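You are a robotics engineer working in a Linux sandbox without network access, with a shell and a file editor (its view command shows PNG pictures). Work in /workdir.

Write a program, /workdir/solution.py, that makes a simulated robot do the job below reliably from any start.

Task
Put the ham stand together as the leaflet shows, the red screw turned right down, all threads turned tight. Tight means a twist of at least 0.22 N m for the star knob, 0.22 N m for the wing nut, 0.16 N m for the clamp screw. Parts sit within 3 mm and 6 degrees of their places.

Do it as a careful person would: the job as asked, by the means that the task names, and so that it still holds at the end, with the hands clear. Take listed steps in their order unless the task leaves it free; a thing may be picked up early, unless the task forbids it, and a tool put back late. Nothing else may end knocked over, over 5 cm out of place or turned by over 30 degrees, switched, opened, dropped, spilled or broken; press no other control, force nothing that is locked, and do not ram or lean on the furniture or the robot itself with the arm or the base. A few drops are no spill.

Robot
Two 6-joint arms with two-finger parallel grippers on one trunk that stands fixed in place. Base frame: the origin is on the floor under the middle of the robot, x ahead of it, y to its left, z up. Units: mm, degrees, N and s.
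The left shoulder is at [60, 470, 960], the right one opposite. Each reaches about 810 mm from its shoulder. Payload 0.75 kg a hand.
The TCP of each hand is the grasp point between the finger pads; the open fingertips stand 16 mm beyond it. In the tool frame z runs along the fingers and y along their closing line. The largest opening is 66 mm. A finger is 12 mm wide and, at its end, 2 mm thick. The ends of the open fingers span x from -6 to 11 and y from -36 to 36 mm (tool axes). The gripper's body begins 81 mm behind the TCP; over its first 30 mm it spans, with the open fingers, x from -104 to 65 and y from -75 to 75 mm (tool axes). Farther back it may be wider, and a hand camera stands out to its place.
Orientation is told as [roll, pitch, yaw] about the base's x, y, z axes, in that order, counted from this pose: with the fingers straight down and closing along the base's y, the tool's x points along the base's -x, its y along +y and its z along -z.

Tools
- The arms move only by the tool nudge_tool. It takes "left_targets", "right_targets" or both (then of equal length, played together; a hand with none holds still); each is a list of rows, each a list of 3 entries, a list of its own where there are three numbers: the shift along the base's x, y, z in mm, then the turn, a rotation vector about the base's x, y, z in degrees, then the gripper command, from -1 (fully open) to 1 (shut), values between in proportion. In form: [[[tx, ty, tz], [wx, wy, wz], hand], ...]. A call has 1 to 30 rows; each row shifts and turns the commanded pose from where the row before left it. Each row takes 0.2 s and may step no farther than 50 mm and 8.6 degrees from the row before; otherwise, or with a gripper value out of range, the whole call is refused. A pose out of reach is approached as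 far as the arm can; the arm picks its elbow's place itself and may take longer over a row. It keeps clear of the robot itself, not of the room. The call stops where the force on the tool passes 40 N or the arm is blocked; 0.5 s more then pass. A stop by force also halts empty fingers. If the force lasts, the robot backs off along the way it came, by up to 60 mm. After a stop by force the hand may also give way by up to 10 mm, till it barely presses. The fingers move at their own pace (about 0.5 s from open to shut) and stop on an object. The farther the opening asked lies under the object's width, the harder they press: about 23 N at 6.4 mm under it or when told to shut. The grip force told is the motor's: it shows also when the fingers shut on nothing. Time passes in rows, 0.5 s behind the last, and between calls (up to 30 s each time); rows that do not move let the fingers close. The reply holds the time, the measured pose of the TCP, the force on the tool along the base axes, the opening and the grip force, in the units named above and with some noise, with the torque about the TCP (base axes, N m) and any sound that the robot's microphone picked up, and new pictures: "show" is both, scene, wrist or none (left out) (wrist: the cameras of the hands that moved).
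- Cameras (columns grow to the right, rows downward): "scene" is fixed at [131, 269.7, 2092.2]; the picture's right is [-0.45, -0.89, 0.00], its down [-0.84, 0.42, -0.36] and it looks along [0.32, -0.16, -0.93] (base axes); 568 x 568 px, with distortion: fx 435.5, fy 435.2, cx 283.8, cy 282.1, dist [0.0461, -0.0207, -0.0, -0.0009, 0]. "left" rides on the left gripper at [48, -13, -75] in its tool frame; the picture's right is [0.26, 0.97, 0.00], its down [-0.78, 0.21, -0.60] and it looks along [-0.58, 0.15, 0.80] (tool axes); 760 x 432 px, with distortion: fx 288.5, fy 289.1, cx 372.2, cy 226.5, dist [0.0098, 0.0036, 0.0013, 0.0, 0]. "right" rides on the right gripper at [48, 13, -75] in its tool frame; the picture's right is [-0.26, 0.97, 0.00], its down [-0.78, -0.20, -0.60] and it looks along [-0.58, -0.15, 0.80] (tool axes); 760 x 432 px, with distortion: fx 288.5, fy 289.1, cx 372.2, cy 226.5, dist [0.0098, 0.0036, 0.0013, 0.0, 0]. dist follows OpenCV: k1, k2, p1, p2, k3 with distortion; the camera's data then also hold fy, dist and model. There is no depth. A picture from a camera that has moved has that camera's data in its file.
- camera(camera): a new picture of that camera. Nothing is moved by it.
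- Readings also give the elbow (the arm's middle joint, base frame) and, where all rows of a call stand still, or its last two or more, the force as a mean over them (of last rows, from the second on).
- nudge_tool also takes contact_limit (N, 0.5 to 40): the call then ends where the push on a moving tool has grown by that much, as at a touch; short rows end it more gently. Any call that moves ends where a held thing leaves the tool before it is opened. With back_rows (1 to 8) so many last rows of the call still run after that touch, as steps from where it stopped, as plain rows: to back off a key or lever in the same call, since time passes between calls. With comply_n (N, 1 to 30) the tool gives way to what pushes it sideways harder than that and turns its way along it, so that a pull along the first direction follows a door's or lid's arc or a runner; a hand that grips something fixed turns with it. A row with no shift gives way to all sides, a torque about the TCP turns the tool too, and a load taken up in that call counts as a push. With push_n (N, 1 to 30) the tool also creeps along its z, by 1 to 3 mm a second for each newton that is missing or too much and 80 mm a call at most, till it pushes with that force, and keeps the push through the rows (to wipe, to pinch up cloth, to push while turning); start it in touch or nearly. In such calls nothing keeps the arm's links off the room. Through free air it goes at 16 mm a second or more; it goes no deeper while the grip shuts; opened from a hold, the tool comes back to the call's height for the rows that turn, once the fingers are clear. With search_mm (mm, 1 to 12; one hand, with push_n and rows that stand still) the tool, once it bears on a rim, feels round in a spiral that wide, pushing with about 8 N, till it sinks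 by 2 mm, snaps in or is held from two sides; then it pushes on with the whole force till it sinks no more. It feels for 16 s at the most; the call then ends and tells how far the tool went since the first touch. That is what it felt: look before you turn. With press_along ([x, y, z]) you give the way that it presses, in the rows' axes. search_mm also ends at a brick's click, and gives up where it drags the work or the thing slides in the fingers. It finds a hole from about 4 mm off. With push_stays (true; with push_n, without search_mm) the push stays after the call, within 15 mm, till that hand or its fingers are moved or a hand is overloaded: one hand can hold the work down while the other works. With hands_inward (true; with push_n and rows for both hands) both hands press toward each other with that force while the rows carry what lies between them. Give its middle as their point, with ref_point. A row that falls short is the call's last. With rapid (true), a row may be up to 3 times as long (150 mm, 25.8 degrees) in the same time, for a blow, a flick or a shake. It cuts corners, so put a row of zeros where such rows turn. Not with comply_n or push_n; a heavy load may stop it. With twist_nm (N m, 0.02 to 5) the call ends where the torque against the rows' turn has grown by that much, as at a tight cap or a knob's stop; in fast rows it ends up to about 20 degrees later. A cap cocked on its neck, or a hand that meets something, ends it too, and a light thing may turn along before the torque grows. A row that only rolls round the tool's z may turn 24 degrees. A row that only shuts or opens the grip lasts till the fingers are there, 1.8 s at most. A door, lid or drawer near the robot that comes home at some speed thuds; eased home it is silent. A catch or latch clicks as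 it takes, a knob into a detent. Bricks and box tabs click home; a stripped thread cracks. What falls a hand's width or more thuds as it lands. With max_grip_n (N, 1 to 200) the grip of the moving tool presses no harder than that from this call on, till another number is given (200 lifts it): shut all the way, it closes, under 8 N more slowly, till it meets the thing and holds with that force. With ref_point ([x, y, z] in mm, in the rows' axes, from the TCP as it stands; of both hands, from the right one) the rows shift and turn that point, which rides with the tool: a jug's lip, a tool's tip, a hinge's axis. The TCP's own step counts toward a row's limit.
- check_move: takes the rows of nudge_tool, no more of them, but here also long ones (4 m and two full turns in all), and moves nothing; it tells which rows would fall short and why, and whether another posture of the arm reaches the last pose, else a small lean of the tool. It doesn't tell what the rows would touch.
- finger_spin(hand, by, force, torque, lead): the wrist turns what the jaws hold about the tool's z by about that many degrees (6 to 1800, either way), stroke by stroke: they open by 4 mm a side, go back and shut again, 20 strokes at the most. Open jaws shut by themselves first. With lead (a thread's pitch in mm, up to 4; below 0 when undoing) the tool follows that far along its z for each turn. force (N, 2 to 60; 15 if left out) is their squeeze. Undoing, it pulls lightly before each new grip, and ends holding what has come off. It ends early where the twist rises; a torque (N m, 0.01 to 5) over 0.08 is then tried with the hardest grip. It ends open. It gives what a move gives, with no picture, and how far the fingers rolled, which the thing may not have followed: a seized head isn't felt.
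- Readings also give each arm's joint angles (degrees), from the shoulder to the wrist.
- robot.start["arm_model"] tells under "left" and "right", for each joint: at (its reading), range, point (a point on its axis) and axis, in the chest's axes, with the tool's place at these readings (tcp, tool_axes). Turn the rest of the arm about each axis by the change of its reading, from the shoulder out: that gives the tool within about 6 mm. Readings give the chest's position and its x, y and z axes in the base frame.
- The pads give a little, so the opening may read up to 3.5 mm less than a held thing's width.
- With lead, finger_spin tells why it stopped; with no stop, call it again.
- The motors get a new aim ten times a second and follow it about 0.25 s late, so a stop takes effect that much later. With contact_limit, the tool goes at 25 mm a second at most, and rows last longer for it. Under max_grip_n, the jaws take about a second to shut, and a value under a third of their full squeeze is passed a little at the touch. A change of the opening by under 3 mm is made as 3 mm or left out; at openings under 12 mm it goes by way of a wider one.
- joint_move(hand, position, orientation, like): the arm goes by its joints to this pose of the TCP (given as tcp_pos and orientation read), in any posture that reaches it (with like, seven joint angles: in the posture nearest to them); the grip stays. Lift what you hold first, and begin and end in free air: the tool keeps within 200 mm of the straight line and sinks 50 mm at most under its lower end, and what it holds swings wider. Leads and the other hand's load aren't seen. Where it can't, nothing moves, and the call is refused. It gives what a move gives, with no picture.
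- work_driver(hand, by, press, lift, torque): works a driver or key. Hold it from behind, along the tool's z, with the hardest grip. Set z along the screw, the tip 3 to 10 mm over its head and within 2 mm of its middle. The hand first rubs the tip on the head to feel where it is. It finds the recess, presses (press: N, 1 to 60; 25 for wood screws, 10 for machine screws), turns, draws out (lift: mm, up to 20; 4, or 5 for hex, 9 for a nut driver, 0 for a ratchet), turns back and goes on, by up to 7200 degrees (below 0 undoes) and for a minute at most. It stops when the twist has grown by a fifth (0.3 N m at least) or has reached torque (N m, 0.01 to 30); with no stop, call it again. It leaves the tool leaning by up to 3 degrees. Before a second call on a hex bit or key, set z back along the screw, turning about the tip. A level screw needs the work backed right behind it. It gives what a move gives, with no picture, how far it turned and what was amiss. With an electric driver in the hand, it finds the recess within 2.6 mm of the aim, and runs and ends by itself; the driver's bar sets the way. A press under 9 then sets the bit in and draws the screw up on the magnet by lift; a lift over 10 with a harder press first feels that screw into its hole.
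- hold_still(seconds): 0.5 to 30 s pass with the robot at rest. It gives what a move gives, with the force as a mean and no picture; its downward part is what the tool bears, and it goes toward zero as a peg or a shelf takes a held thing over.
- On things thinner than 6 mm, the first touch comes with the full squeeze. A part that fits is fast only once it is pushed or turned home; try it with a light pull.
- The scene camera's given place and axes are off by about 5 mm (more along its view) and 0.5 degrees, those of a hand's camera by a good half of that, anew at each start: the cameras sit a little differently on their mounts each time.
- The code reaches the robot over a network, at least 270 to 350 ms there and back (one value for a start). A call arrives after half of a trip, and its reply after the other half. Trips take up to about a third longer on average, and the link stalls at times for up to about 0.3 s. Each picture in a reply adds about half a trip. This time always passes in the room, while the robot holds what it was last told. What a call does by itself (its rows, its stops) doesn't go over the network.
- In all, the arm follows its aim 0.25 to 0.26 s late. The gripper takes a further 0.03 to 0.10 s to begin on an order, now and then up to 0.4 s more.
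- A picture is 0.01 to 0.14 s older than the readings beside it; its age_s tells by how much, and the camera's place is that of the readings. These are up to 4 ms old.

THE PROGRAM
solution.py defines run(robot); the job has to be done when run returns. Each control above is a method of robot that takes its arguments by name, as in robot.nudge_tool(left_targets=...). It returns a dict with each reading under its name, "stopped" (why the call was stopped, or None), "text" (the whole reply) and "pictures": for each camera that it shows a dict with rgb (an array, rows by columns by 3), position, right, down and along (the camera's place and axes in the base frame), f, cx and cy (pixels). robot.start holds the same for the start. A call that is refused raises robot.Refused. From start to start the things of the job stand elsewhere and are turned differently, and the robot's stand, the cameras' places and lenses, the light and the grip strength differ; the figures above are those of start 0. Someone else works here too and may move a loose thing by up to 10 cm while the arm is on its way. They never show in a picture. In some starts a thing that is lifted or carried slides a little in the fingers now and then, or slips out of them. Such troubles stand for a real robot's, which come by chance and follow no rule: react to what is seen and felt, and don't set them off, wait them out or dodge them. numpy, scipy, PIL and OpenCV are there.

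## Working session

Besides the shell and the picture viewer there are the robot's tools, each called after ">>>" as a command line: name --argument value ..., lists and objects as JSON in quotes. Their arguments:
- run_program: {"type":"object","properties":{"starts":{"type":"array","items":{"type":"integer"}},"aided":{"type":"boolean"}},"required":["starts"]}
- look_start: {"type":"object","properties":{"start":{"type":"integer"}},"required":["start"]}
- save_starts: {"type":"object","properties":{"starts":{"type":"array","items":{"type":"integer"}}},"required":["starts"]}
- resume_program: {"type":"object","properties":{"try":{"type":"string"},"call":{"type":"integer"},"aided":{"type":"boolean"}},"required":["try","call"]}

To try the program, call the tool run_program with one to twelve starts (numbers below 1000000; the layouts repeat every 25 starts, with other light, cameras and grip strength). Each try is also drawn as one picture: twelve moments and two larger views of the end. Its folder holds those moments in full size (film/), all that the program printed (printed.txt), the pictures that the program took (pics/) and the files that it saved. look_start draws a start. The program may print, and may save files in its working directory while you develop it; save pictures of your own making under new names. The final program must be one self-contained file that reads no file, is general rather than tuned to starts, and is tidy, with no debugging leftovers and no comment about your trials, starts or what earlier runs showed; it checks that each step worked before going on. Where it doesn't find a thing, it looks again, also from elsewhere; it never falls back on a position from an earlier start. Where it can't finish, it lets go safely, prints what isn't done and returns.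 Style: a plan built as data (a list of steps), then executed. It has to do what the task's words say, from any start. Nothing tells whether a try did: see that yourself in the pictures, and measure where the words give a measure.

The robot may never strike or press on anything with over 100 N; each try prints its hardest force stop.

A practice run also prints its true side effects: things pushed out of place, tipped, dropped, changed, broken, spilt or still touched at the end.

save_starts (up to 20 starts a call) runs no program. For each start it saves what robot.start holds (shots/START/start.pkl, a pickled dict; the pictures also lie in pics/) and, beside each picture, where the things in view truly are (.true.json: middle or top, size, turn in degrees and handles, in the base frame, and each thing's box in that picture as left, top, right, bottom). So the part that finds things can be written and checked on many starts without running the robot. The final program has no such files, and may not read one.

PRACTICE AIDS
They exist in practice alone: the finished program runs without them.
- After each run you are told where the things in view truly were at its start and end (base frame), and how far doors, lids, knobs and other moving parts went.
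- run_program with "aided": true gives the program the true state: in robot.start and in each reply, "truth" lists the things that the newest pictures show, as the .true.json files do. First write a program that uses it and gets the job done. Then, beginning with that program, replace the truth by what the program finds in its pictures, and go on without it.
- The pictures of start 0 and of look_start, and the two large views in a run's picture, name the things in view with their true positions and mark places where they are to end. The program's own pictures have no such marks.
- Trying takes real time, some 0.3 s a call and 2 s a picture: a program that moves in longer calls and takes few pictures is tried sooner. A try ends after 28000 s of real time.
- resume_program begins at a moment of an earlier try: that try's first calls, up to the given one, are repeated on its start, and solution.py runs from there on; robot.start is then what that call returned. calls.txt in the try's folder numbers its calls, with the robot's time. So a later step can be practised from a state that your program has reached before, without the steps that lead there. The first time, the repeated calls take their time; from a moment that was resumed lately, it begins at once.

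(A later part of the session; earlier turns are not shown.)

```bash
cd /workdir && cat src/35_room.py src/60_routes.py src/65_grasps.py
```

```text
# ---------------------------------------------------------------------------------------------
# What stands in the way.
# ---------------------------------------------------------------------------------------------
MAT = box((-110, 110), (-550, 550), (0, MAT_TOP))
WORKPLACE = [box((-134, 460), (-880, 880), (-30, 0)), MAT]
FITTINGS = ([lathe([(4.5, 0), (4.5, 19)], (70, y)) for y in (270, 340, 410, 470)]
            + [box((-22, 25), (y - 5, y + 5), (0, 16)) for y in (495, 445, -285, -335)]
            + [box((53, 87), (-414, -251), (0, 33)), box((54, 86), (-501, -469), (0, 25))]
            + [box((-86, -75), (y - 15, y + 15), (0, 25)) for y in (-115, 115)]
            + [box((-15, 15), (y - 5.5, y + 5.5), (0, 25)) for y in (-205.5, 205.5)])
CLUTTER = [box((395, 460), (-880, 880), (0, 330)), box((320, 400), (90, 880), (0, 330)),
           box((-130, 110), (600, 880), (0, 4)), box((-80, 60), (615, 880), (0, 35)), box((170, 330), (715, 880), (0, 35)),
           box((158, 330), (454, 690), (0, 16)), box((198, 330), (480, 660), (0, 55)), box((186, 330), (260, 434), (0, 16)),
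           box((155, 262), (133, 206), (0, 33)), box((160, 400), (-880, -685), (0, 25)), lathe([(72, 0), (72, 73)], (27, -690)),
           prism([(222, -530), (240, -680), (400, -680), (400, -505)], 0, 200)]
FURNITURE = Shape([MAT] + FITTINGS[4:10])
FINGER_SKIN = np.vstack([skin([np.vstack([FINGER[0][:4], (FINGER[0][:4] + FINGER[0][4:]) / 2])], 3.0),
                         skin(FINGER, 7.0)])
BODY_SKIN = skin(HAND_BODY, 11.0)
BODY_MARGIN = 5.0


def finger_skin(opening):
    return np.vstack([(FINGER_SKIN + (0, opening / 2, 0)) * (1, side, 1) for side in (-1, 1)])


class Relief:
    """Solids as seen from above: the height of what stands on each square millimetre."""
    CORNER, SIZE = np.array([-260, -880]), np.array([720, 1760])
    REACHES = (0, 1, 2, 4, 7, 12, 20)
    LINK_RADIUS = 42

    def __init__(self, solids, ground=None):
        top = np.full(self.SIZE, -400, np.float32) if ground is None else ground.top.copy()
        for solid in solids:
            self.stamp(top, solid)
        self.top, self.spread = top, None

    def stamp(self, top, solid):
        low = np.clip(np.floor(solid.min(0)[:2]) - self.CORNER, 0, self.SIZE).astype(int)
        high = np.clip(np.ceil(solid.max(0)[:2]) + 1 - self.CORNER, 0, self.SIZE).astype(int)
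        x, y = np.ogrid[low[0]:high[0], low[1]:high[1]]
        roof, floor = np.inf, -np.inf
        for a, b, c, d in planes_of(solid):
            height = -(a * (x + self.CORNER[0]) + b * (y + self.CORNER[1]) + d - 0.3) / (c if abs(c) > 1e-6 else 1e-6)
            roof, floor = (np.minimum(roof, height), floor) if c > -1e-6 else (roof, np.maximum(floor, height))
        patch = top[low[0]:high[0], low[1]:high[1]]
        np.maximum(patch, np.where(roof >= floor, roof - 0.3, -400), out=patch)

    def levels(self):
        """The relief, widened by each of the reaches and by the radius of the arm's links."""
        if self.spread is None:
            level, self.spread = np.round(self.top * 10).astype(np.int16), []
            for reach in range(self.REACHES[-1] + 1):
                if reach in self.REACHES:
                    self.spread.append(level.ravel())
                level = cv2.dilate(level, cv2.getStructuringElement((cv2.MORPH_CROSS, cv2.MORPH_RECT)[reach % 2], (3, 3)))
            side = 2 * (self.LINK_RADIUS - self.REACHES[-1]) - 9
            self.spread.append(cv2.dilate(level, np.ones((side, side), np.uint8)).ravel())
        return self.spread

    def cells(self, points):
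        x = np.clip((points[..., 0] + (0.5 - self.CORNER[0])).astype(np.int32), 0, self.SIZE[0] - 1)
        y = np.clip((points[..., 1] + (0.5 - self.CORNER[1])).astype(np.int32), 0, self.SIZE[1] - 1)
        return x * self.SIZE[1] + y

    def height(self, points, reach=0):
        return self.levels()[self.REACHES.index(reach)][self.cells(np.asarray(points))] / 10

    def clearance(self, poses, points):
        """The room, up to 20 mm, that is left round some points in each of many poses (below zero: they touch)."""
        levels, rooms = self.levels(), []
        for some in np.array_split(np.float32(poses), len(poses) // 100 + 1):
            placed = carry(some, np.float32(points))
            cells, z = self.cells(placed), 10 * placed[..., 2]
            room = np.full(z.shape, float(self.REACHES[-1]), np.float32)
            near = z < levels[-2][cells] + 10 * self.REACHES[-1]
            cells, z = cells[near], z[near]
            gaps = [reach ** 2 + (np.maximum(z - level[cells], 0) / 10) ** 2 for reach, level in zip(self.REACHES, levels[1:-1])]
            room[near] = np.minimum(np.sqrt(np.min(gaps, axis=0)), (z - levels[0][cells]) / 10)
            rooms.append(room.min(-1))
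        return np.concatenate(rooms)

    def room_for(self, arm, joints, points=None):
        """The clearance of an arm in each of some postures, with these points (tool frame) beside its body."""
        tools = arm.place(joints)
        elbow, wrist, _ = links(joints + arm.offsets)
        line = apply(arm.base, elbow[:, None] + (wrist - elbow)[:, None] * np.linspace(0, 1, 12)[:, None])
        room = np.minimum((line[..., 2] - self.levels()[-1][self.cells(line)] / 10).min(-1) - self.LINK_RADIUS,
                          self.clearance(tools, BODY_SKIN) - BODY_MARGIN)
        return room if points is None else np.minimum(room, self.clearance(tools, points))


@cache
def ground():
    return Relief(WORKPLACE + BOARD.pieces)


@cache
def furnishings():
    return Relief(FITTINGS + CLUTTER)


class Room:
    """The ground, which the fingertips may come close to, and the things on it, which they should not."""

    def __init__(self, solids, shunned=()):
        self.things, self.shunned = Relief(solids, furnishings()), shunned      # tool poses that have brought no luck
        self.whole = Relief([], ground())
        np.maximum(self.whole.top, self.things.top, out=self.whole.top)

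    def risk(self, arm, tools, opening):
        """How bad each of these tool poses is: infinite if out of reach or in touch with something."""
        joints, points = arm.solve(tools), finger_skin(opening)
        risk = strain(joints)
        for other in self.shunned:
            risk += 4 * np.exp(-np.sum(((tools - other) / (0.45, 0.45, 0.45, 15)) ** 2, axis=(1, 2)))
        for measure, least, weight, fade in ((lambda some: ground().clearance(tools[some], points), 0.8, 3, 1.5),
                                             (lambda some: self.whole.room_for(arm, joints[some]), 0, 5, 3),
                                             (lambda some: self.things.clearance(tools[some], points), 0.8, 10, 2.5)):
            some = np.isfinite(risk)
            if some.any():
                room = measure(some)
                risk[some] += np.where(room > least, weight * np.exp(-abs(room) / fade), np.inf)
        return risk

    def risk_along(self, arm, stages, opening):
        """The worst risk that each of some tools meets in going through stages."""
        risk = np.zeros(len(stages[0]))
        for tools in stages:
            risk[leeway(arm.solve(tools)) <= 0] = np.inf
        for tools in stages:
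            some = np.isfinite(risk)
            risk[some] = np.maximum(risk[some], self.risk(arm, tools[some], opening))
        return risk


# ---------------------------------------------------------------------------------------------
# Ways through the room, and places to look from.
# ---------------------------------------------------------------------------------------------
def between(start, stop):
    count = int(max(norm((forward(stop) - forward(start))[:3, 3]) / 8, norm(stop - start) / 3)) + 2
    return np.linspace(start, stop, count)


def route(arm, relief, goal, points):
    """Postures that lead from the arm's to the goal, with room for the hand and these points (tool frame)."""
    ends = np.array([arm.joints, goal])
    end_room, tools = relief.room_for(arm, ends, points), arm.place(ends)

    def lifted(tool, lift, back=0.0):
        inward = unit((arm.base[:3, 3] - tool[:3, 3]) * (1, 1, 0))
        return np.clip(arm.solve(shifted(tool, lift * EZ + back * inward)), JOINT_LOW, JOINT_HIGH)

    def ways_out(tool):
        upward = [(30, 0), (70, 0), (120, 0), (120, 50), (180, 0), (180, 80), (250, 40), (250, 130)]
        rearward = [(40, 0), (40, 50), (90, 20), (70, 110)]
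        return [lifted(tool, *step) for step in upward] + [lifted(backed(tool, back), lift) for back, lift in rearward]

    @cache
    def passable(start, stop, care):
        path = between(stops[start], stops[stop])
        away = norm(arm.place(path)[:, None, :3, 3] - tools[:, :3, 3], axis=-1)
        wanted = np.minimum((np.minimum(end_room - 1.2, 0.6 * care * end_room) + 0.1 * care * away).min(1), 14 * care)
        return start == stop or np.all(relief.room_for(arm, path, points) >= wanted)

    middle = arm.place(ends.mean(0))
    detours = [lifted(middle, max(height - middle[2, 3], 0), back) for height, back in ((180, 0), (270, 30), (320, 120), (320, 220))]
    exits, entries = ([end, *ways_out(tool)] for end, tool in zip(ends, tools))
    stops, count = np.array(exits + entries + detours), len(exits)
    options = [[0, a, *via, b, count] for a in range(count) for b in range(count, 2 * count)
               for via in [[]] + [[k] for k in range(2 * count, len(stops))]]
    options.sort(key=lambda option: norm(np.diff(stops[option], axis=0) * (2, 2, 2, 1, 1, 1), axis=1).sum())
    for care, option in itertools.product((1.0, 0.6, 0.3), options):
        legs = [(a, b) for a, b in zip(option, option[1:]) if a != b]
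        if all(passable(*leg, care) for leg in [legs[0], legs[-1], *legs[1:-1]]):
            return [stops[stop] for _, stop in legs]
    raise NoWay(f'the {arm.side} arm finds no free way')


def lookouts(arm, relief, target, distances, points):
    """Postures in which the hand's camera has a clear sight of a point: joint angles, camera poses and room."""
    bearing, tilt, distance, row = np.array(list(itertools.product(
        np.arange(-180, 180, 15), (-15, 0, 15, 30, 45, 60), distances, (-0.5, -0.25, 0.0)))).T
    rotation, mount = aim(bearing, tilt), arm.mount
    sight = rotation @ mount[:3, :3] @ unit(np.c_[0 * row, row, 1 + 0 * row])[..., None]
    tools = np.tile(np.eye(4), (len(row), 1, 1))
    tools[:, :3, :3], tools[:, :3, 3] = rotation, target - sight[..., 0] * distance[:, None] - rotation @ mount[:3, 3]
    joints = arm.solve(tools)
    joints = joints[(leeway(joints) > 2) & (sight[:, 2, 0] < -0.25)]
    eyes = (arm.place(joints) @ mount)[:, :3, 3]
    line = eyes[:, None] + (target - eyes)[:, None] * np.linspace(0, 0.8, 30)[:, None]
    joints = joints[(line[..., 2] > relief.height(line)).all(1)]
    room = relief.room_for(arm, joints, points)
    return joints[room > 11], arm.place(joints[room > 11]) @ mount, room[room > 11]


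# ---------------------------------------------------------------------------------------------
# Grasps, and chains of them that bring a part from where it lies to its seat.
# ---------------------------------------------------------------------------------------------
@dataclass
class Pinch:
    """Where the pads meet a part: the point between them, their closing line, the width there and how poor a hold it is."""
    point: tuple
    line: tuple
    width: float
    penalty: float = 0.0
    off_seat: float = 0.0   # how much poorer it is for putting the part in
    gap: float = 13.0       # how much wider than the part the jaws are opened

    @property
    def opening(self):
        return min(self.width + self.gap, WIDEST)


NEVER = np.inf
PINCHES = {
    'ring': [Pinch((0, 0, 5.5), EY, 38), Pinch((0, 0, 7.7), EY, 38, 1), Pinch((0, 14, 5), EZ, 10, 3, 2)],
    'column': [Pinch((0, 0, 74), EY, 30, 0.5), Pinch((0, 0, 34), EY, 30)],
    'sleeve': [Pinch((0, 0, 15), EY, 18), Pinch((0, 0, 22), EY, 18, 0.5), Pinch((0, 3, 15), EZ, 30, 2, NEVER)],
    'yoke': [Pinch((0, 0, 7), EY, 26), Pinch((22, 0, 12), EY, 26, 0.5), Pinch((45, 0, 21), EY, 26, 4, NEVER),
             Pinch((0, 4, 5.5), EZ, 11, 2, 2), Pinch((45, 4, 14), EZ, 28, 4, NEVER)],
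    'bar': [Pinch((0, 0, 6), EY, 26), Pinch((0, 0, 8.5), EY, 26, 0.5), Pinch((20, 0, 7), EY, 26, 1.5, 1),
            Pinch((45, 0, 7), EY, 26, 5, NEVER), Pinch((0, 6, 6), EZ, 12, 2, 2)],
    'knob': [Pinch((0, 0, 21.5), EY, 29), Pinch((0, 0, 21.5), EX, 34, 1.5), Pinch((0, 0, 6), EY, 18, 2, NEVER)],
    'screw': [Pinch((0, 0, 38), EY, 25.5), Pinch((0, 0, 38), EX, 30, 1), Pinch((0, 0, 12), EY, 7.8, 3, NEVER)],
    'foot': [Pinch((0, 0, 20), EY, 24), Pinch((0, 0, 20), EX, 24), Pinch((0, 0, 5), EY, 44, 1),
             Pinch((24, 12, 4), EZ, 8, 4, NEVER)],
    'nut': [Pinch((0, 0, 6.5), EY, 16), Pinch((0, 5, 5), EZ, 10, 1, NEVER, gap=9)],
    'cradle': [Pinch((0, 0, 31), EY, 38), Pinch((0, 0, 17), EX, 12, 2, NEVER), Pinch((0, 0, 10), EY, 12, 3, NEVER),
               Pinch((36, 11, 47), (-0.45, 0, 0.89), 5, 3, 2)],
    'dish': [Pinch((0, 0, 13), EY, 56), Pinch((22, 0, 13), EY, 56, 1), Pinch((54, 0, 13), EX, 2, 3)],
    'pin': [Pinch((0, 0, 46), EY, 12), Pinch((0, 0, 36), EY, 12)],
}
# How a part may be put down; all others upright.
RESTS = {'column': [UP, SIDE], 'yoke': [UP, SIDE], 'knob': [UP, SIDE], 'screw': [SIDE], 'cradle': [UP, SIDE]}
# Parts that fall upright when they are let go tipped on an edge: the ways in which that edge may lie, and how far out.
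TIPPING = {'nut': ((-30, 0, 30), 8), 'yoke': ((0,), 13), 'bar': ((0,), 13), 'foot': ((0,), 22)}
BRUSH = 5.0             # so much of the jaws' opening may then brush the ground
PAD_MIDDLE, FINGERTIP = 2.5, 16.0
REGRASP = 7.0           # what it costs to put a part down and take it anew
HAPHAZARD = 60.0        # the same if it is not known how it will come to lie
SPOTS = ([(x, y, DECK) for x, y in ((-52, 20), (0, -55), (-52, 85), (52, 60), (0, 115), (52, -15), (-52, -15))]
         + [(-92, y, MAT_TOP) for y in (-60, -20, 20, 60, -170, 170)]
         + [(x, side * y, MAT_TOP) for x in (-75, -30, 30) for y in (270, 330, 390, 450) for side in (1, -1)])
SKEWS = [14 * np.array(steps) for steps in itertools.product(range(-2, 3), repeat=3) if norm(steps) <= 2]
ROUGH_SKIN = np.vstack([skin(HAND_BODY, 22.0), skin(fingers(40), 18.0)])
HOVER = 22.0            # how far over a seat's entry a part is brought first


@dataclass
class Grasp:
    pinch: Pinch
    hold: np.ndarray    # the tool in the part's frame
    penalty: float


@cache
def grasps(kind):
    """The ways to close the fingers on a part without touching it elsewhere."""
    shape, found, body, jaws = PARTS[kind], [], Shape(HAND_BODY), cache(lambda opening: Shape(fingers(opening)))
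    for pinch, side, pitch, (depth, penalty) in itertools.product(
            PINCHES[kind], (1, -1), np.arange(0, 360, 7.5), ((3.5, 1.2), (6.5, 0.3), (10, 0))):
        line = side * unit(np.array(pinch.line, float))
        if side < 0 and pinch.point[:2] == (0, 0) and line[2] == 0:
            continue
        along = turn(line * pitch) @ unit(np.cross(line, EY if abs(line[1]) < 0.9 else EX))
        axes = np.c_[np.cross(line, along), line, along]
        hold = pose(pinch.point - axes @ (PAD_MIDDLE, 0, FINGERTIP - depth), axes)
        part = apply(inverse(hold), shape.skin)
        touching = [(jaws(pinch.width + 2.5).distance(part), 0), (body.distance(part), 5)]
        coming = [(jaws(pinch.opening).distance(part + back * EZ), 1) for back in (10, 25)]
        if all(distance.min() > least for distance, least in touching + coming):
            found.append(Grasp(pinch, hold, pinch.penalty + penalty))
    return found


@cache
def twins(kind):
    """The motions that bring a part onto itself."""
    shape = PARTS[kind]
    turns = [spun(EZ, yaw) for yaw in np.arange(0, 360, 360 / (shape.symmetry or 24))]
    return np.array(turns + [about(shape.middle, 180 * EX) @ other for other in turns if shape.flips])


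@cache
def releases(kind, upright):
    """The poses in which a part can be let go, from the one in which it is to rest, and their penalties."""
    sides, edge = TIPPING[kind] if upright and kind in TIPPING else ((), 0)
    tips = [(np.eye(4), 0)] + [(pose(EZ) @ spun(EZ, side + half) @ about(-edge * EY, tilt * EX) @ spun(EZ, -side - half), penalty)
                               for side in sides for half in (0, 180) for tilt, penalty in ((26, 1), (32, 1.5), (38, 3.5))]
    return np.vstack([tip @ twins(kind) for tip, _ in tips]), np.repeat([penalty for _, penalty in tips], len(twins(kind)))


def resting(kind, rotation):
    """A part's pose when it is turned so and touches the ground with its middle over the origin."""
    shape = PARTS[kind]
    return pose(-rotation @ shape.middle * (1, 1, 0) - (shape.corners @ rotation[2]).min() * EZ, rotation)


def nearest_twin(kind, placement, like):
    """Of the poses that fill the same space, the one that is turned least from another."""
    poses = placement @ twins(kind)
    best = poses[np.sum(poses[:, :3, :3] * like[:3, :3], axis=(1, 2)).argmax()]
    return best if PARTS[kind].symmetry else best @ spun(EZ, heading(like[:3, 0] @ best[:3, :3]))


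def displacement(kind, first, second):
    """How far any point of a part moves from one pose to another."""
    return norm(apply(first, PARTS[kind].corners) - apply(nearest_twin(kind, second, first), PARTS[kind].corners), axis=1).max()


def squared(kind, placement):
    """A round part's pose, turned about its own axis so that its y lies level."""
    if PARTS[kind].symmetry or abs(placement[2, 2]) > 0.9995:
        return placement
    return placement @ spun(EZ, np.degrees(np.arctan2(placement[2, 1], placement[2, 0])))


def pick_risk(room, arm, tools, opening):
    return room.risk_along(arm, [tools, backed(tools, 15), backed(tools, 40), shifted(tools, 30 * EZ)], opening)


def seat_risk(room, arm, tools, opening, depth, free_fall):
    """For tools that hold a part where it is to rest: the risk of bringing it there, and how far above they let go."""
    falls = [fall for fall in (0, 3, 6, 10, 16, 25, 35, 50, 65) if fall <= free_fall]
    above = np.arange(depth + HOVER, falls[-1], -25)
    risk, best = room.risk_along(arm, [shifted(tools, up * EZ) for up in above], opening), np.full(len(tools), np.inf)
    heights = np.zeros(len(tools))
    for fall in reversed(falls):
        some, there = np.isfinite(risk), shifted(tools, fall * EZ)
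        risk[some] = np.maximum(risk[some], room.risk(arm, there[some], opening))
        total = risk + 0.5 * fall ** 0.5
        better = total < best
        total[better] += room.risk(arm, backed(there[better], 35), opening) / 2
        better = total < best
        best[better], heights[better] = total[better], fall
    return best, heights


def rough_risk(room, arm, tools, opening):
    """A quick guess at pick_risk for open ground."""
    risk = np.maximum(strain(arm.solve(tools)), strain(arm.solve(shifted(tools, 30 * EZ))))
    for relief, points, least, weight, fade in ((ground(), np.vstack(fingers(opening)), 0.9, 3, 1.5),
                                                (room.whole, np.vstack(HAND_BODY), 6, 15, 4),
                                                (room.things, ROUGH_SKIN, 9, 25, 4)):
        some = np.isfinite(risk)
        clearance = relief.clearance(tools[some], points)
        risk[some] += np.where(clearance > least, weight * np.exp(-abs(clearance) / fade), np.inf)
    return risk


@dataclass
class Pick:
    cost: float
    arm: Arm
    grasp: Grasp
    tool: np.ndarray
    opening: float
    pose: np.ndarray        # the part's, as the twin that the grasp is meant for


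@dataclass
class Drop:
    cost: float
    pose: np.ndarray        # where the part touches down
    fall: float             # how far above that it is let go
    rest: np.ndarray        # where it comes to rest
    is_seat: bool = False


class Planner:
    """Weighs the ways to bring one kind of part into the seat of a step."""

    def __init__(self, arms, room, step, seat):
        self.arms, self.room, self.step, self.seat = arms, room, step, seat
        self.grasps, self.twins, self.checked = grasps(step.kind), twins(step.kind), set()
        self.penalty = np.array([grasp.penalty for grasp in self.grasps])
        self.turns = np.array([spun(EZ, yaw) for yaw in range(0, 360, 15)]) if step.twist else self.twins
        self.seating = self.table(seat, lambda *how: seat_risk(*how, step.depth, step.free_fall)[0], self.turns).min(-1)
        self.seating += [grasp.pinch.off_seat for grasp in self.grasps]

    def table(self, placement, risk_of, turns, narrower=0):
        """Risks by arm, grasp and turn of a part that lies so."""
        tools = squared(self.step.kind, placement) @ turns @ np.array([[grasp.hold] for grasp in self.grasps])
        openings = np.array([[grasp.pinch.opening] for grasp in self.grasps]) - narrower
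        risks = np.full((len(self.arms), *tools.shape[:2]), np.inf)
        for (k, arm), opening in itertools.product(enumerate(self.arms), np.unique(openings)):
            some = (tools[..., 2, 2] < 0.05) & (openings == opening)
            if some.any():
                risks[k][some] = risk_of(self.room, arm, tools[some], opening)
        return risks

    @cached_property
    def spots(self):
        """Free places on flat ground, well apart."""
        radius, found = PARTS[self.step.kind].radius, []
        for spot in np.array(SPOTS, float):
            flat = np.ptp(ground().height(spot + lathe([(0.55 * radius, 0)]))) < 1
            if flat and self.are_free(shifted(self.rests, spot)).mean() > 0.3 and all(norm(spot - other) > 70 for other in found):
                found.append(spot)
        return found

    @cached_property
    def rests(self):
        kind = self.step.kind
        return np.array([resting(kind, rotation) for rotation in attitudes(kind, RESTS.get(kind, [UP]), 20)])

    def are_free(self, poses):
        points = PARTS[self.step.kind].skin
        return (self.room.things.clearance(poses, points) > 10) & (ground().clearance(poses, points) > -1)

    @cached_property
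    def placements(self):
        """Poses in which the part can rest on free, flat ground."""
        return [placement for spot in self.spots for placement in shifted(self.rests, spot)[self.are_free(shifted(self.rests, spot))]]

    def ways_via(self, placement, risk_of):
        """The risks, by arm and grasp, of putting the part down so and of taking it from there."""
        turns, penalties = releases(self.step.kind, placement[2, 2] > 0.99)
        risks = self.table(placement, risk_of, turns, BRUSH * (penalties > 0)) + penalties
        return risks.min(-1), risks[..., penalties == 0].min(-1)

    @cached_property
    def via(self):
        """The ways by all placements; they are guesses until a chain leads there."""
        return np.stack([self.ways_via(placement, rough_risk) for placement in self.placements], -1)

    def onward(self, entry):
        """What it costs to go on from each placement; entry() tells what it costs to get there."""
        while True:
            (putting, taking), held = self.via, self.seating
            for _ in range(4):
                going = (taking + (self.penalty + held)[..., None]).reshape(-1, len(self.placements))
                lying = REGRASP + going.min(0)
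                held = np.minimum(self.seating, (putting + lying).min(-1))
            chain = [np.argmin(entry() + lying)]
            for _ in range(3):
                grip = np.unravel_index(going[:, chain[-1]].argmin(), held.shape)
                if held[grip] < self.seating[grip]:
                    chain.append(np.argmin(putting[grip] + lying))
            if self.checked.issuperset(chain):
                return lying
            for k in set(chain) - self.checked:
                self.via[..., k] = self.ways_via(self.placements[k], pick_risk)
                self.checked.add(k)

    def square_pick(self, placement, risk_of, narrower, extra):
        picking = self.table(placement, risk_of, self.twins, narrower) + self.penalty[:, None] + extra
        costs = picking + np.minimum(self.seating[..., None], HAPHAZARD)
        if costs.min() > picking.min() + self.seating.min() + REGRASP and self.placements:
            lying = self.onward(lambda: (picking.min(-1)[..., None] + self.via[0]).min((0, 1)))
            costs = np.minimum(costs, picking + (self.via[0] + lying).min(-1)[..., None])
        arm, k, twin = np.unravel_index(costs.argmin(), costs.shape)
        grasp, taken = self.grasps[k], squared(self.step.kind, placement) @ self.twins[twin]
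        return Pick(costs.min(), self.arms[arm], grasp, taken @ grasp.hold, grasp.pinch.opening - narrower, taken)

    def pick(self, placement):
        """How best to take a part that lies so: squarely, else with barely open jaws, else askew for them to square it."""
        shape, best = PARTS[self.step.kind], self.square_pick(placement, pick_risk, 0, 0)

        def skew_risk(room, arm, tools, opening):
            risk, jaws = pick_risk(room, arm, tools, opening), Shape(fingers(opening))
            for k in np.nonzero(np.isfinite(risk))[0]:
                part = apply(inverse(tools[k]) @ placement, shape.skin)
                risk[k] += 0 if min(jaws.distance(part + back * EZ).min() for back in (0, 12)) > 1.5 else np.inf
            return risk

        for skew in sorted(SKEWS, key=norm):
            narrower, extra = (0, 4 + norm(skew) / 3) if skew.any() else (6, 3)
            if best.cost > self.seating.min() + REGRASP * (1 + skew.any()) + extra:
                skewed = about(apply(placement, shape.bulk), placement[:3, :3] @ skew) @ placement
                other = self.square_pick(skewed, skew_risk, narrower, extra)
                if other.cost < best.cost:
                    best, other.pose = other, placement @ inverse(skewed) @ other.pose
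        return best

    def drop(self, arm, hold, pinch, may_seat):
        """Where best to bring a part that is held so: into its seat, or to a place where it can be taken anew."""
        kind, poses = self.step.kind, self.seat @ self.turns
        risk, falls = seat_risk(self.room, arm, poses @ hold, pinch.opening, self.step.depth, self.step.free_fall)
        k = risk.argmin()
        best = Drop(risk[k] + pinch.off_seat if may_seat else np.inf, poses[k], falls[k], poses[k], True)
        if best.cost > self.seating.min() + REGRASP and self.placements:
            ways = [releases(kind, placement[2, 2] > 0.99) for placement in self.placements]
            poses = np.vstack([squared(kind, placement) @ turns for placement, (turns, _) in zip(self.placements, ways)])
            places = np.repeat(np.arange(len(ways)), [len(turns) for turns, _ in ways])
            risk, falls = np.concatenate([penalties for _, penalties in ways]).astype(float), np.zeros(len(poses))
            for some, opening, free_fall in ((risk == 0, pinch.opening, 6), (risk > 0, pinch.opening - BRUSH, 0)):
                more, falls[some] = seat_risk(self.room, arm, poses[some] @ hold, opening, 0, free_fall)
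                risk[some] += more
            risk += self.onward(lambda: np.array([risk[places == k].min() for k in range(len(ways))]))[places]
            k = risk.argmin()
            best = min(best, Drop(risk[k], poses[k], falls[k], self.placements[places[k]]), key=lambda drop: drop.cost)
        return best if best.cost < HAPHAZARD else min(best, self.dump(arm, hold, pinch), key=lambda drop: drop.cost)

    def dump(self, arm, hold, pinch):
        """A way to put the part down as it comes, as near to its seat and as little tipped as may be."""
        kind = self.step.kind
        rotations = [aim(*how) @ hold[:3, :3].T for how in itertools.product(range(0, 360, 30), range(-60, 61, 15), (0, 45, 90, -45))]
        poses = np.array([shifted(resting(kind, rotation), spot) for spot in self.spots or SPOTS for rotation in rotations])
        risk, falls = seat_risk(self.room, arm, poses @ hold, pinch.opening, 0, 16)
        tipped = np.min([angle(poses[:, 2, :3], (twin @ np.r_[up, 0])[:3]) for up in RESTS.get(kind, [UP]) for twin in self.twins], axis=0)
        risk += HAPHAZARD + tipped / 8 + norm((poses - self.seat)[:, :3, 3], axis=1) / 60 + 30 * ~self.are_free(poses)
        k = risk.argmin()
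        return Drop(risk[k], poses[k], falls[k], poses[k])
```

```bash
cd /workdir && cat src/70_bench.py src/90_plan.py src/95_run.py src/55_fit.py
```

```text
# ---------------------------------------------------------------------------------------------
# What is known of the workplace, and the looks that find it out.
# ---------------------------------------------------------------------------------------------
KIT = {'foot': 1, 'nut': 2, 'cradle': 1, 'dish': 1, 'pin': 2, 'ring': 2, 'column': 2, 'yoke': 1, 'sleeve': 2, 'bar': 1,
       'knob': 2, 'screw': 1}
STAND = {'board': BOARD, 'post': POSTS}
UNSURVEYED = ([box((-130, 232), (200, 600), (0, 100)), box((-130, 232), (-660, -50), (0, 85)),
               plate([(125, 0), (390, 0), (300, 270)], 290) - 160 * EY]
              + [lathe([(14, 0), (14, ROD_TOP + 10)], (x, ROD_Y)) for x in (-ROD_X, ROD_X)])
# The left arm's survey: the spot looked at, the bearing from the arm's own and the tilt; the right one's is mirrored.
SURVEY = [(120, 560, 0, 10), (-40, 520, 35, -10), (-20, 380, -30, -10), (130, 400, 20, 20), (110, 250, -35, 25),
          (-30, 250, 25, 0), (40, 150, 10, 25), (0, 60, -15, 20), (30, -20, 15, 40), (-20, 130, -40, 30),
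          (60, 330, -60, 15), (60, 450, 55, 25)]
GOOD_FIT, SURE_FIT = 0.5, 0.75
USUAL_SIDE = {kind: -400 if kind in ('foot', 'nut', 'cradle', 'dish', 'pin', 'screw') else 400 for kind in KIT}


@dataclass(eq=False)
class Part:
    kind: str
    pose: np.ndarray
    seated: bool = False

    @property
    def shape(self):
        return PARTS[self.kind]

    @property
    def centre(self):
        return apply(self.pose, self.shape.middle)


def board_centre(views, around, reach):
    """Where the views together show most of a board's top."""
    grid = np.moveaxis(np.mgrid[-reach - 80:reach + 80:3, -reach - 210:reach + 210:3, DECK:DECK + 1][..., 0], 0, -1) + around
    evidence = sum(view.shows(grid) * (view.chance('board', view.project(grid)) - 0.4) for view in views)
    score = cv2.blur(evidence, (133, 50), borderType=cv2.BORDER_CONSTANT)
    if score.max() < 0.15:
        raise Trouble('the board is not in sight')
    return grid[np.unravel_index(score.argmax(), score.shape)] - DECK * EZ


def settled(kind, placement):
    """A part's pose without the slight tilt that a fit gives to what in truth lies flat."""
    shape, up = PARTS[kind], placement[2, :3]
    lies = [EZ, -EZ] + ([EY, -EY] if shape.symmetry else [unit(up * (1, 1, 0) + 1e-9)])
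    nearest = min(lies, key=lambda lie: angle(lie, up))
    if np.radians(angle(nearest, up)) * shape.radius > 0.9:
        return placement
    return about(apply(placement, shape.middle), swing(placement[:3, :3] @ nearest, EZ)) @ placement


class Bench:
    def __init__(self, robot):
        self.arms = [Arm(robot, side) for side in SHOULDERS]
        self.parts, self.board, self.scenery, self.busy = [], np.eye(4), UNSURVEYED, None
        self.shunned, self.looked_after, self.last_seen = [], [], {}

    def room(self, without=None):
        parts = [apply(part.pose, piece) for part in self.parts if part is not without for piece in part.shape.pieces]
        return Room(self.scenery + [apply(self.board, piece) for piece in POSTS.pieces] + parts, self.shunned)

    def blockers(self, near, without=None):
        """What may hide something at this point."""
        return ([(part.shape, part.pose) for part in self.parts if part is not without and norm(part.centre - near) < 220]
                + [(FURNITURE, np.eye(4))] + [(shape, self.board) for shape in STAND.values() if without is not None])

    def go(self, arm, goal, room, load=np.zeros((0, 3)), opening=None):
        """Takes an arm to a posture, the other one having made way."""
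        if self.busy not in (None, arm):
            self.park()
        self.busy, openings = arm, [arm.opening] + [opening] * (opening is not None)
        stops = route(arm, room.whole, goal, np.vstack([*map(finger_skin, openings), load]))
        arm.width = arm.width if opening is None else opening
        arm.travel(stops)

    def park(self):
        if self.busy:
            self.go(self.busy, self.busy.parked, self.room())
            self.busy = None

    def find_board(self):
        """Lifts both hands well over the counter and looks for the board from there."""
        views = []
        for arm in self.arms:
            arm.travel([np.clip(arm.solve(shifted(arm.tool, 50 * EZ)), JOINT_LOW, JOINT_HIGH), arm.parked])
        for arm in self.arms:
            for bearing in (10, 35, 60):
                arm.travel([backward(pose([290, 0, 235], aim(0, 15))) - arm.hand * bearing * np.eye(6)[0]])
                views.append(arm.look())
            arm.travel([arm.parked])
        centre = board_centre(views, np.array([480, 80, COUNTER]), 300)
        for arm in self.arms:
            rebase(arm, [], pose(-centre))

    def sweep(self, arm, lower=0):
        """Views of all that lies on an arm's side of the counter."""
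        room, views = self.room(), []
        for x, y, bearing, tilt in SURVEY:
            target = np.array([x, arm.hand * y, 0.0])
            for more in range(0, 60, 5):
                rotation = aim(heading(target - arm.base[:3, 3]) + arm.hand * bearing, tilt + more)
                sight = rotation @ arm.mount[:3, :3] @ unit(np.array([0, -0.42, 1]))
                eye = target + sight / sight[2] * ((275 if y > 330 else 330) - lower - 1.5 * more)
                joints = arm.solve(pose(eye - rotation @ arm.mount[:3, 3], rotation))
                if leeway(joints) > 0 and room.whole.room_for(arm, joints[None], finger_skin(WIDEST))[0] > 13:
                    with suppress(NoWay):
                        self.go(arm, joints, room, opening=WIDEST)
                        views.append(arm.look())
                    break
        return views

    def survey(self):
        """Calibrates both arms on the board and finds the leaflet and the parts."""
        self.find_board()
        views = []
        for arm in self.arms:
            own = self.sweep(arm)
            level(arm, own, calibrate(arm, own))
            fit = refine(STAND, pose(board_centre(own, np.zeros(3), 60)), own, (9, 9, 0.3, 0.03, 0.03, 2), (10, 6, 3, 2, 1.2, 1.2))
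            if fit.share < 0.4:
                raise Trouble('the board is not where it seemed to be')
            rebase(arm, own, inverse(fit.pose))
            views += own
        self.scenery = [apply(find_leaflet(views), LEAFLET_STAND)]
        self.spot(KIT, views)
        for kind in filter(self.missing, KIT):
            self.search(kind)

    def missing(self, kind):
        return KIT[kind] - sum(part.kind == kind for part in self.parts)

    def spot(self, kinds, views):
        """Adds the missing parts of these kinds that the views show, and looks more closely where they leave doubt."""
        found = hulls(views)
        for closely, kind in itertools.product((False, True), sorted(kinds, key=lambda kind: -PARTS[kind].radius)):
            shape, (points, votes) = PARTS[kind], found[kind]
            for _ in range(4):
                known = [part for part in self.parts if part.kind == kind]
                for part in known:
                    votes = votes * (shape.distance(apply(inverse(part.pose), points)) > 9)
                if not self.missing(kind) or votes.sum() < 2:
                    break
                centre = likeliest(shape, points, votes)
                close = self.looks_at(centre, (170, 220), 3) if closely else []
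                fit = identify(kind, centre, views + close, self.blockers(centre, kind))
                part = Part(kind, settled(kind, fit.pose))
                if fit.score > (0.45 if closely else 0.53) and all(norm(part.centre - other.centre) > 8 for other in known):
                    self.parts.append(part)
                else:
                    votes = votes * (norm(points - centre, axis=1) > 1.3 * shape.radius)

    def look_at(self, arm, target, distances, unlike, room, load=np.zeros((0, 3))):
        """A view of a point, from well aside of some other places; None if the arm has no such outlook."""
        joints, cameras, space = lookouts(arm, room.whole, target, distances, np.vstack([finger_skin(arm.opening), load]))
        sights = target - cameras[:, :3, 3]
        apart = np.min([angle(sights, target - eye) for eye in unlike] + [np.full(len(joints), 50)], axis=0)
        costs = norm((joints - arm.joints) * (1, 1, 1, 0.5, 0.5, 0.5), axis=1) / 8 - apart + norm(sights, axis=1) / 6 - space
        for k in np.argsort(costs)[:3]:
            with suppress(NoWay):
                self.go(arm, joints[k], room, load)
                return arm.look()

    def looks_at(self, target, distances, count, arm=None, unlike=()):
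        arm = arm or min(self.arms, key=lambda arm: norm(arm.base[:3, 3] - target))
        room, views = self.room(), []
        for _ in range(count):
            view = self.look_at(arm, target, distances, [*unlike, *(view.pose[:3, 3] for view in views)], room)
            views += [view] if view else []
        return views

    def locate(self, part, views):
        """Fits a loose part anew about where it is thought to be, whichever way up it lies there."""
        if not views:
            raise NoWay('there is no place to look at the part from')
        kind, blockers = part.kind, self.blockers(part.centre, part)
        guesses = [part.pose] + [part.pose @ about(part.shape.middle, 180 * EX)] * (kind == 'column')
        fits = [refine({kind: part.shape}, guess, views, (5, 5, 3, 8, 8, 12), (6, 3, 2, 1.2, 1.2), blockers, grounded=True)
                for guess in guesses]
        fit = judge(kind, fits, views, blockers)[0]
        if fit.score < SURE_FIT:
            other = identify(kind, apply(fit.pose, part.shape.bulk), views, blockers)
            fit = other if other.score > fit.score + 0.03 else fit
        if fit.score < GOOD_FIT or presence(kind, fit.pose, views[-1], blockers) < 0.4:
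            raise Lost('the part is not where it was')
        part.pose = settled(kind, nearest_twin(kind, fit.pose, part.pose))

    def forget(self, part):
        self.parts.remove(part)
        self.last_seen[part.kind] = part.centre

    def catch_up(self, part, views):
        """Looks after the loose neighbours of a part that the views miss in their places."""
        for other in self.parts:
            if other not in (part, *self.looked_after) and not other.seated and norm(other.centre - part.centre) < 200:
                shares = [presence(other.kind, other.pose, view, self.blockers(other.centre, other)) for view in views]
                if min(shares) < 0.1 and not any(0.4 < share < 1 for share in shares):
                    self.looked_after.append(other)
                    try:
                        self.locate(other, self.looks_at(other.centre, (150, 210), 2))
                    except Lost:
                        self.forget(other)
                        self.search(other.kind)
                    raise Trouble(f'a {other.kind} beside it seems to have been moved')

    def search(self, kind):
        """Looks for missing parts of a kind: first round where one was last seen, then all over the counter."""
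        near = self.last_seen.pop(kind, None)
        side = USUAL_SIDE[kind] if near is None else near[1]
        if near is not None:
            self.spot([kind], self.looks_at(near * (1, 1, 0) + 15 * EZ, (260, 320), 4))
        for lower, arm in itertools.product((50, 90), sorted(self.arms, key=lambda arm: abs(arm.base[1, 3] - side))):
            if self.missing(kind):
                self.spot([kind], self.sweep(arm, lower))


# ---------------------------------------------------------------------------------------------
# The job, in the leaflet's order.
# ---------------------------------------------------------------------------------------------
@dataclass(eq=False)
class Step:
    name: str
    kind: str
    seat: np.ndarray        # the part's pose on the board when it is home
    entry: float            # the height at which its underside meets the post or hole
    free_fall: float = 0    # from how high over its seat it may be left to slide home
    lead_in: float = 0      # for a thread: how far it goes on before it has to be turned
    twist: float = 0        # for a thread: the twist that makes it tight, N m
    host: str = None        # the part that has its hole, if that is not in the board
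    spread: float = 0       # how far to either side of its middle it has to find its way in
    shallow: bool = False   # whether it can seem to be in while an edge still lies on the rim
    part: Part = None       # the part that is taken for it

    @property
    def depth(self):
        return self.entry - self.seat[2, 3]

    def accepts(self, offset):
        """Whether a part with this pose in the seat's frame is home, or on its thread."""
        shape, offset = PARTS[self.kind], nearest_twin(self.kind, offset, np.eye(4))
        *aside, up = apply(offset, shape.middle) - shape.middle
        if self.twist:
            has_bitten = up < self.depth - self.lead_in - 1.5
            return norm(aside) < 4 and -4 < up < self.depth + 0.5 and angle(offset[:3, 2], EZ) < (25 if has_bitten else 9)
        return norm(aside) < 2.5 and abs(up) < 1.6 and norm(turn_vector(offset)) < (3 if self.shallow else 5)


def pair(name, kind, x, y, z, entry, **more):
    return [Step(f'{side} {name}', kind, pose((sign * x, y, z)), entry, **more) for side, sign in (('far', 1), ('near', -1))]


PLAN = [
    Step('cradle foot on the studs', 'foot', pose((0, STUD_Y, DECK)), STUD_TOP, spread=STUD_X),
    *pair('wing nut', 'nut', STUD_X, STUD_Y, DECK + 8, STUD_TOP, lead_in=3, twist=0.22),
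    Step('cradle in its foot', 'cradle', pose((0, STUD_Y, DECK + 8)), DECK + 28, free_fall=10, host='foot'),
    Step('drip dish in the recess', 'dish', pose((0, RECESS_Y, DECK - 5), turn(90 * EZ)), DECK, spread=40, shallow=True),
    *pair('steady pin', 'pin', PIN_X, PIN_Y, DECK - 17, DECK),
    *pair('foot ring', 'ring', ROD_X, ROD_Y, DECK, ROD_TOP, free_fall=65),
    *pair('column', 'column', ROD_X, ROD_Y, DECK + 10, ROD_TOP, free_fall=50),
    Step('yoke on the columns', 'yoke', pose((0, ROD_Y, DECK + 90)), ROD_TOP, free_fall=35, spread=ROD_X),
    *pair('spacer sleeve', 'sleeve', ROD_X, ROD_Y, DECK + 118, ROD_TOP, free_fall=25),
    Step('clamp bar', 'bar', pose((0, ROD_Y, DECK + 148)), ROD_TOP, free_fall=10, spread=ROD_X),
    *pair('star knob', 'knob', ROD_X, ROD_Y, DECK + 160, ROD_TOP, lead_in=6, twist=0.22),
    Step('red clamp screw', 'screw', pose((0, ROD_Y, DECK + 135.5)), DECK + 160, lead_in=4, twist=0.16, host='bar'),
]
LOOSE_FITS = [step for step in PLAN if step.kind in ('cradle', 'dish', 'pin')]     # looked at once more at the end


def run(robot):
    job, left = Job(robot), PLAN + LOOSE_FITS
    try:
        job.survey()
        while left:
            job.do(left[0])
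            left.pop(0)
    except (Trouble, GiveUp, robot.Refused) as trouble:
        print('Giving up:', trouble)
    with suppress(Trouble, robot.Refused):
        job.stand_down()
    print('Not done: ' + ', '.join(dict.fromkeys(step.name for step in left)) if left else 'The ham stand is put together.')


# ---------------------------------------------------------------------------------------------
# Finding things in pictures and fitting their outlines.
# ---------------------------------------------------------------------------------------------
def outline(shape, placement, view, blockers=()):
    """What a view should show of a shape's silhouette and rims: points, pixels, normals, lengths and which are rims."""
    eye = apply(inverse(placement), view.pose[:3, 3])
    edges, rims = shape.edges, shape.rims
    edges = edges[(edges[:, 6:9] @ eye + edges[:, 9] > 0) != (edges[:, 10:13] @ eye + edges[:, 13] > 0)]
    rims = rims[np.sum(unit(eye - rims[:, :3]) * rims[:, 9:], 1) > 0.35]
    points, stretch = np.vstack([edges[:, :3], rims[:, :3]]), np.vstack([edges[:, 3:6], rims[:, 3:6]])
    is_rim = np.arange(len(points)) >= len(edges)
    out = unit(np.cross(points - eye, stretch))
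    out *= np.sign(np.sum(out * np.vstack([edges[:, 6:9] + edges[:, 10:13], rims[:, 6:9]]), 1))[:, None]
    distance = norm(points - eye, axis=1)
    own = shape.hit(eye, unit(points + out * (distance * ~is_rim / view.focus[0])[:, None] - eye))
    points, ahead, beside = (apply(placement, points + step) for step in (0, stretch, out))
    shown = np.where(is_rim, own > distance - 1, own == np.inf) & view.shows(points)
    for other, place in blockers:
        back = inverse(place)
        origin, rays = apply(back, view.pose[:3, 3]), unit(points - view.pose[:3, 3]) @ back[:3, :3].T
        near = shown & (norm(other.middle - origin) ** 2 - (rays @ (other.middle - origin)) ** 2 < other.radius ** 2)
        if near.any():
            shown[near] = other.hit(origin, rays[near]) > distance[near] - 2
    pixels, ahead, beside = view.project(np.array([points, ahead, beside])[:, shown])
    normals = unit((ahead - pixels)[:, ::-1] * (1, -1))
    normals *= np.sign(np.sum(normals * (beside - pixels), 1))[:, None]
    return points[shown], pixels, normals, norm(ahead - pixels, axis=1), is_rim[shown]


def misfits(model, placement, views, reach, blockers, sharp=False):
    """For each bit of outline: its point, the way out, how far out its border lies (mm), its trust, length and blur."""
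    rows = [np.zeros((0, 10))]
    for view, (label, shape) in itertools.product(views, model.items()):
        others = [(other, placement) for other in model.values() if other is not shape]
        points, pixels, normals, length, is_rim = outline(shape, placement, view, [*blockers, *others])
        if len(points):
            local = view.local(points)
            pixel = local[:, 2] / view.focus[0]
            offset, trust = (view.edge if sharp else view.border)(label, pixels, normals, is_rim, np.maximum(reach / pixel, 2.5))
            out = np.c_[normals, -np.sum(normals * local[:, :2], 1) / local[:, 2]] @ view.pose[:3, :3].T
            rows.append(np.c_[points, out, offset * pixel, trust, length * pixel, np.hypot(0.2, 0.5 * pixel)])
    return np.vstack(rows)


def sinkings(shape, placement):
    """Rows like those of misfits for the corners of a shape that lie under the ground."""
    corners = apply(placement, shape.corners)
    depth = ground().height(corners[:, None] + box((-3, 3), (-3, 3), (0,))).min(1) - corners[:, 2]
    under = depth > 0.2
    return np.array([np.r_[corner, EZ, min(down, 2), 1, 60 / under.sum(), 0.4]
                     for corner, down in zip(corners[under], depth[under])]).reshape(-1, 10)


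@dataclass
class Fit:
    pose: np.ndarray
    share: float        # how much of the outline lies on a border in the pictures
    length: float       # mm of outline in sight
    overlap: float = 0  # how far the silhouette and the patch with its label are the same

    @property
    def score(self):
        return (self.share + 2 * self.overlap) / 3


def refine(model, placement, views, spread, reaches=(8, 4, 2, 1.2, 1.2), blockers=(), axes=np.eye(3), grounded=False, sharp=False):
    """Moves a model (shapes by label) onto the pictures; spread is how far it may shift and turn along the axes."""
    start, shape = placement, next(iter(model.values()))
    prior = block_diag(axes, axes) @ np.diag(np.asarray(spread, float) ** -2) @ block_diag(axes, axes).T
    for reach in reaches:
        seen, centre = misfits(model, placement, views, reach, blockers, sharp), apply(placement, shape.middle)
        rows = np.vstack([seen, sinkings(shape, placement)]) if grounded else seen
        slope = np.c_[rows[:, 3:6], np.radians(np.cross(rows[:, :3] - centre, rows[:, 3:6]))]
        offset, trust, length, blur = rows[:, 6:].T
        gone = np.r_[centre - apply(start, shape.middle), turn_vector(placement[:3, :3] @ start[:3, :3].T)]
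        step = np.zeros(6)
        for tolerance in (1.5, 0.7, 0.4, 0.3):
            scale = np.maximum(tolerance * reach, 1.5 * blur)
            weight = trust * length / 10 / blur ** 2 / (1 + ((offset - slope @ step) / scale) ** 2)
            step = np.linalg.solve(slope.T @ (slope * weight[:, None]) + prior, slope.T @ (weight * offset) - prior @ gone)
        placement = shifted(about(centre, step[3:]) @ placement, step[:3])
    fitting, worth = (row[:len(seen)] for row in (trust / (1 + ((offset - slope @ step) / (2.5 * blur)) ** 4), length / blur))
    return Fit(placement, fitting @ worth / (worth.sum() + 1e-9), length[:len(seen)].sum())


def coverage(kind, placements, view, centre, blockers):
    """For poses of a part about a point: the areas in a view where it is and shows, is and fails to show, and shows besides."""
    shape, eye = PARTS[kind], view.pose[:3, 3]
    across = np.linalg.svd((centre - eye)[None])[2][1:]
    grid = centre + 1.3 * shape.radius * np.moveaxis(np.mgrid[-1:1:36j, -1:1:36j], 0, -1).reshape(-1, 2) @ across
    grid = grid[view.shows(grid) & (norm(grid - centre, axis=1) < 1.3 * shape.radius)]
    if not len(grid):
        return np.zeros((len(placements), 3))

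    def depths(other, place):
        return other.hit(apply(inverse(place), eye), unit(grid - eye) @ place[:3, :3])

    own, *bare = (view.chance(label, view.project(grid)[None])[0] for label in (kind, 'nothing', 'board', 'leaflet'))
    hidden = np.min([depths(*blocker) for blocker in blockers] + [np.full(len(grid), 1e6)], axis=0)
    claimed = np.any([depths(other, place) < np.inf for other, place in blockers if other is shape], axis=0)
    covers = np.array([depths(shape, placement) < hidden + 2 for placement in placements])
    return np.c_[covers @ own, covers @ (0.4 * (1 - own) + 0.6 * sum(bare)), ~covers @ (own * ~claimed)]


def judge(kind, fits, views, blockers, centre=None):
    """Some fits of one part, the best first."""
    centre = apply(fits[0].pose, PARTS[kind].middle) if centre is None else centre
    areas = sum(coverage(kind, [fit.pose for fit in fits], view, centre, blockers) for view in views)
    for fit, area in zip(fits, areas):
        fit.overlap = area[0] / (area.sum() + 5)
    return sorted(fits, key=lambda fit: -fit.score)


def presence(kind, placement, view, blockers):
    """How much of what a view should show of a part has its label; 1 if it should show next to nothing."""
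    there, missing, _ = coverage(kind, [placement], view, apply(placement, PARTS[kind].middle), blockers)[0]
    return there / (there + missing) if there + missing > 12 else 1.0


def hulls(views):
    """For each kind of part the points over the counter that the views see as such, with their votes."""
    grid = np.hstack([np.mgrid[-140:290:5, -720:720:5, 3:90:6].reshape(3, -1),
                      np.mgrid[-80:80:5, -200:200:5, 93:230:6].reshape(3, -1)]).T.astype(np.float32)
    votes, sights = np.zeros((len(grid), len(PARTS)), np.float32), np.zeros(len(grid), np.uint8)
    for view in views:
        local = view.local(grid)
        cells = np.nonzero((local[:, 2] > 20) & (norm(local, axis=1) < 750) & (abs(local[:, 0]) < 1.5 * local[:, 2]))[0]
        pixels = view.pixels(local[cells])
        clear = view.is_clear(pixels)
        cells, (column, row) = cells[clear], (pixels[clear] / 2).astype(int).T
        bare = sum(view.labels[label] / np.float32(255) for label in ('nothing', 'board', 'leaflet'))
        evidence = np.dstack([view.labels[kind] / np.float32(255) - 0.4 * bare - 0.05 for kind in PARTS])
        votes[cells] += evidence[row, column] * np.minimum(350 / local[cells, 2:], 1.5)
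        sights[cells] += 1
    votes[sights < 2] = 0
    return {kind: (grid[own > 0.2], own[own > 0.2]) for kind, own in zip(PARTS, votes.T)}


def best_views(views, point, count):
    """The nearest views that show a point, from as many sides as may be."""
    views, chosen = [view for view in views if view.shows(point + box((-8, 8), (-8, 8), (0,))).sum() > 1], []
    while views and len(chosen) < count:
        def worth(view):
            sight = point - view.pose[:3, 3]
            return min([angle(sight, point - other.pose[:3, 3]) for other in chosen] + [35]) / norm(sight) ** 2
        chosen.append(max(views, key=worth))
        views.remove(chosen[-1])
    return chosen


def identify(kind, centre, views, blockers):
    """The pose of a part whose bulk lies about a point, whichever way up it is."""
    shape, model, loose = PARTS[kind], {kind: PARTS[kind]}, (15, 15, 15, 25, 25, 25)
    views = best_views(views, centre, 6)
    if not views:
        return Fit(pose(centre), 0, 0)
    guesses = [pose(centre - rotation @ shape.bulk, rotation) for rotation in attitudes(kind, LIES[kind], 30)]
    guesses = [shifted(guess, -min(ground().clearance(guess[None], shape.corners)[0], 0) * EZ) for guess in guesses]
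    fits = [refine(model, guess, views[:3], loose, (12, 8, 5, 3), blockers, grounded=True) for guess in guesses]
    fits = [refine(model, fit.pose, views, loose, (5, 3, 2, 1.2, 1.2), blockers, grounded=True)
            for fit in judge(kind, fits, views, blockers, centre)[:5]]
    return judge(kind, fits, views, blockers)[0]


def likeliest(shape, points, votes):
    """The middle of the strongest cluster of votes."""
    centre = max(points[np.argsort(-votes)[:200]], key=lambda point: votes ** 2 @ (norm(points - point, axis=1) < 12))
    for reach in (1.5, 1.2, 1.0):
        near = norm(points - centre, axis=1) < reach * shape.radius
        centre = np.average(points[near], axis=0, weights=votes[near] ** 3 + 1e-9)
    return centre


def find_leaflet(views):
    """The pose of the leaflet's stand behind the board."""
    views = sorted(views, key=lambda view: -view.labels['leaflet'].sum(dtype=int))[:8]
    fits = [refine({'leaflet': LEAFLET}, pose((260, y, 0)), views, (40, 60, 0.1, 0.01, 0.01, 10), (50, 30, 16, 8, 4))
            for y in (-190, -120)]
    return max(fits, key=lambda fit: fit.share).pose
```

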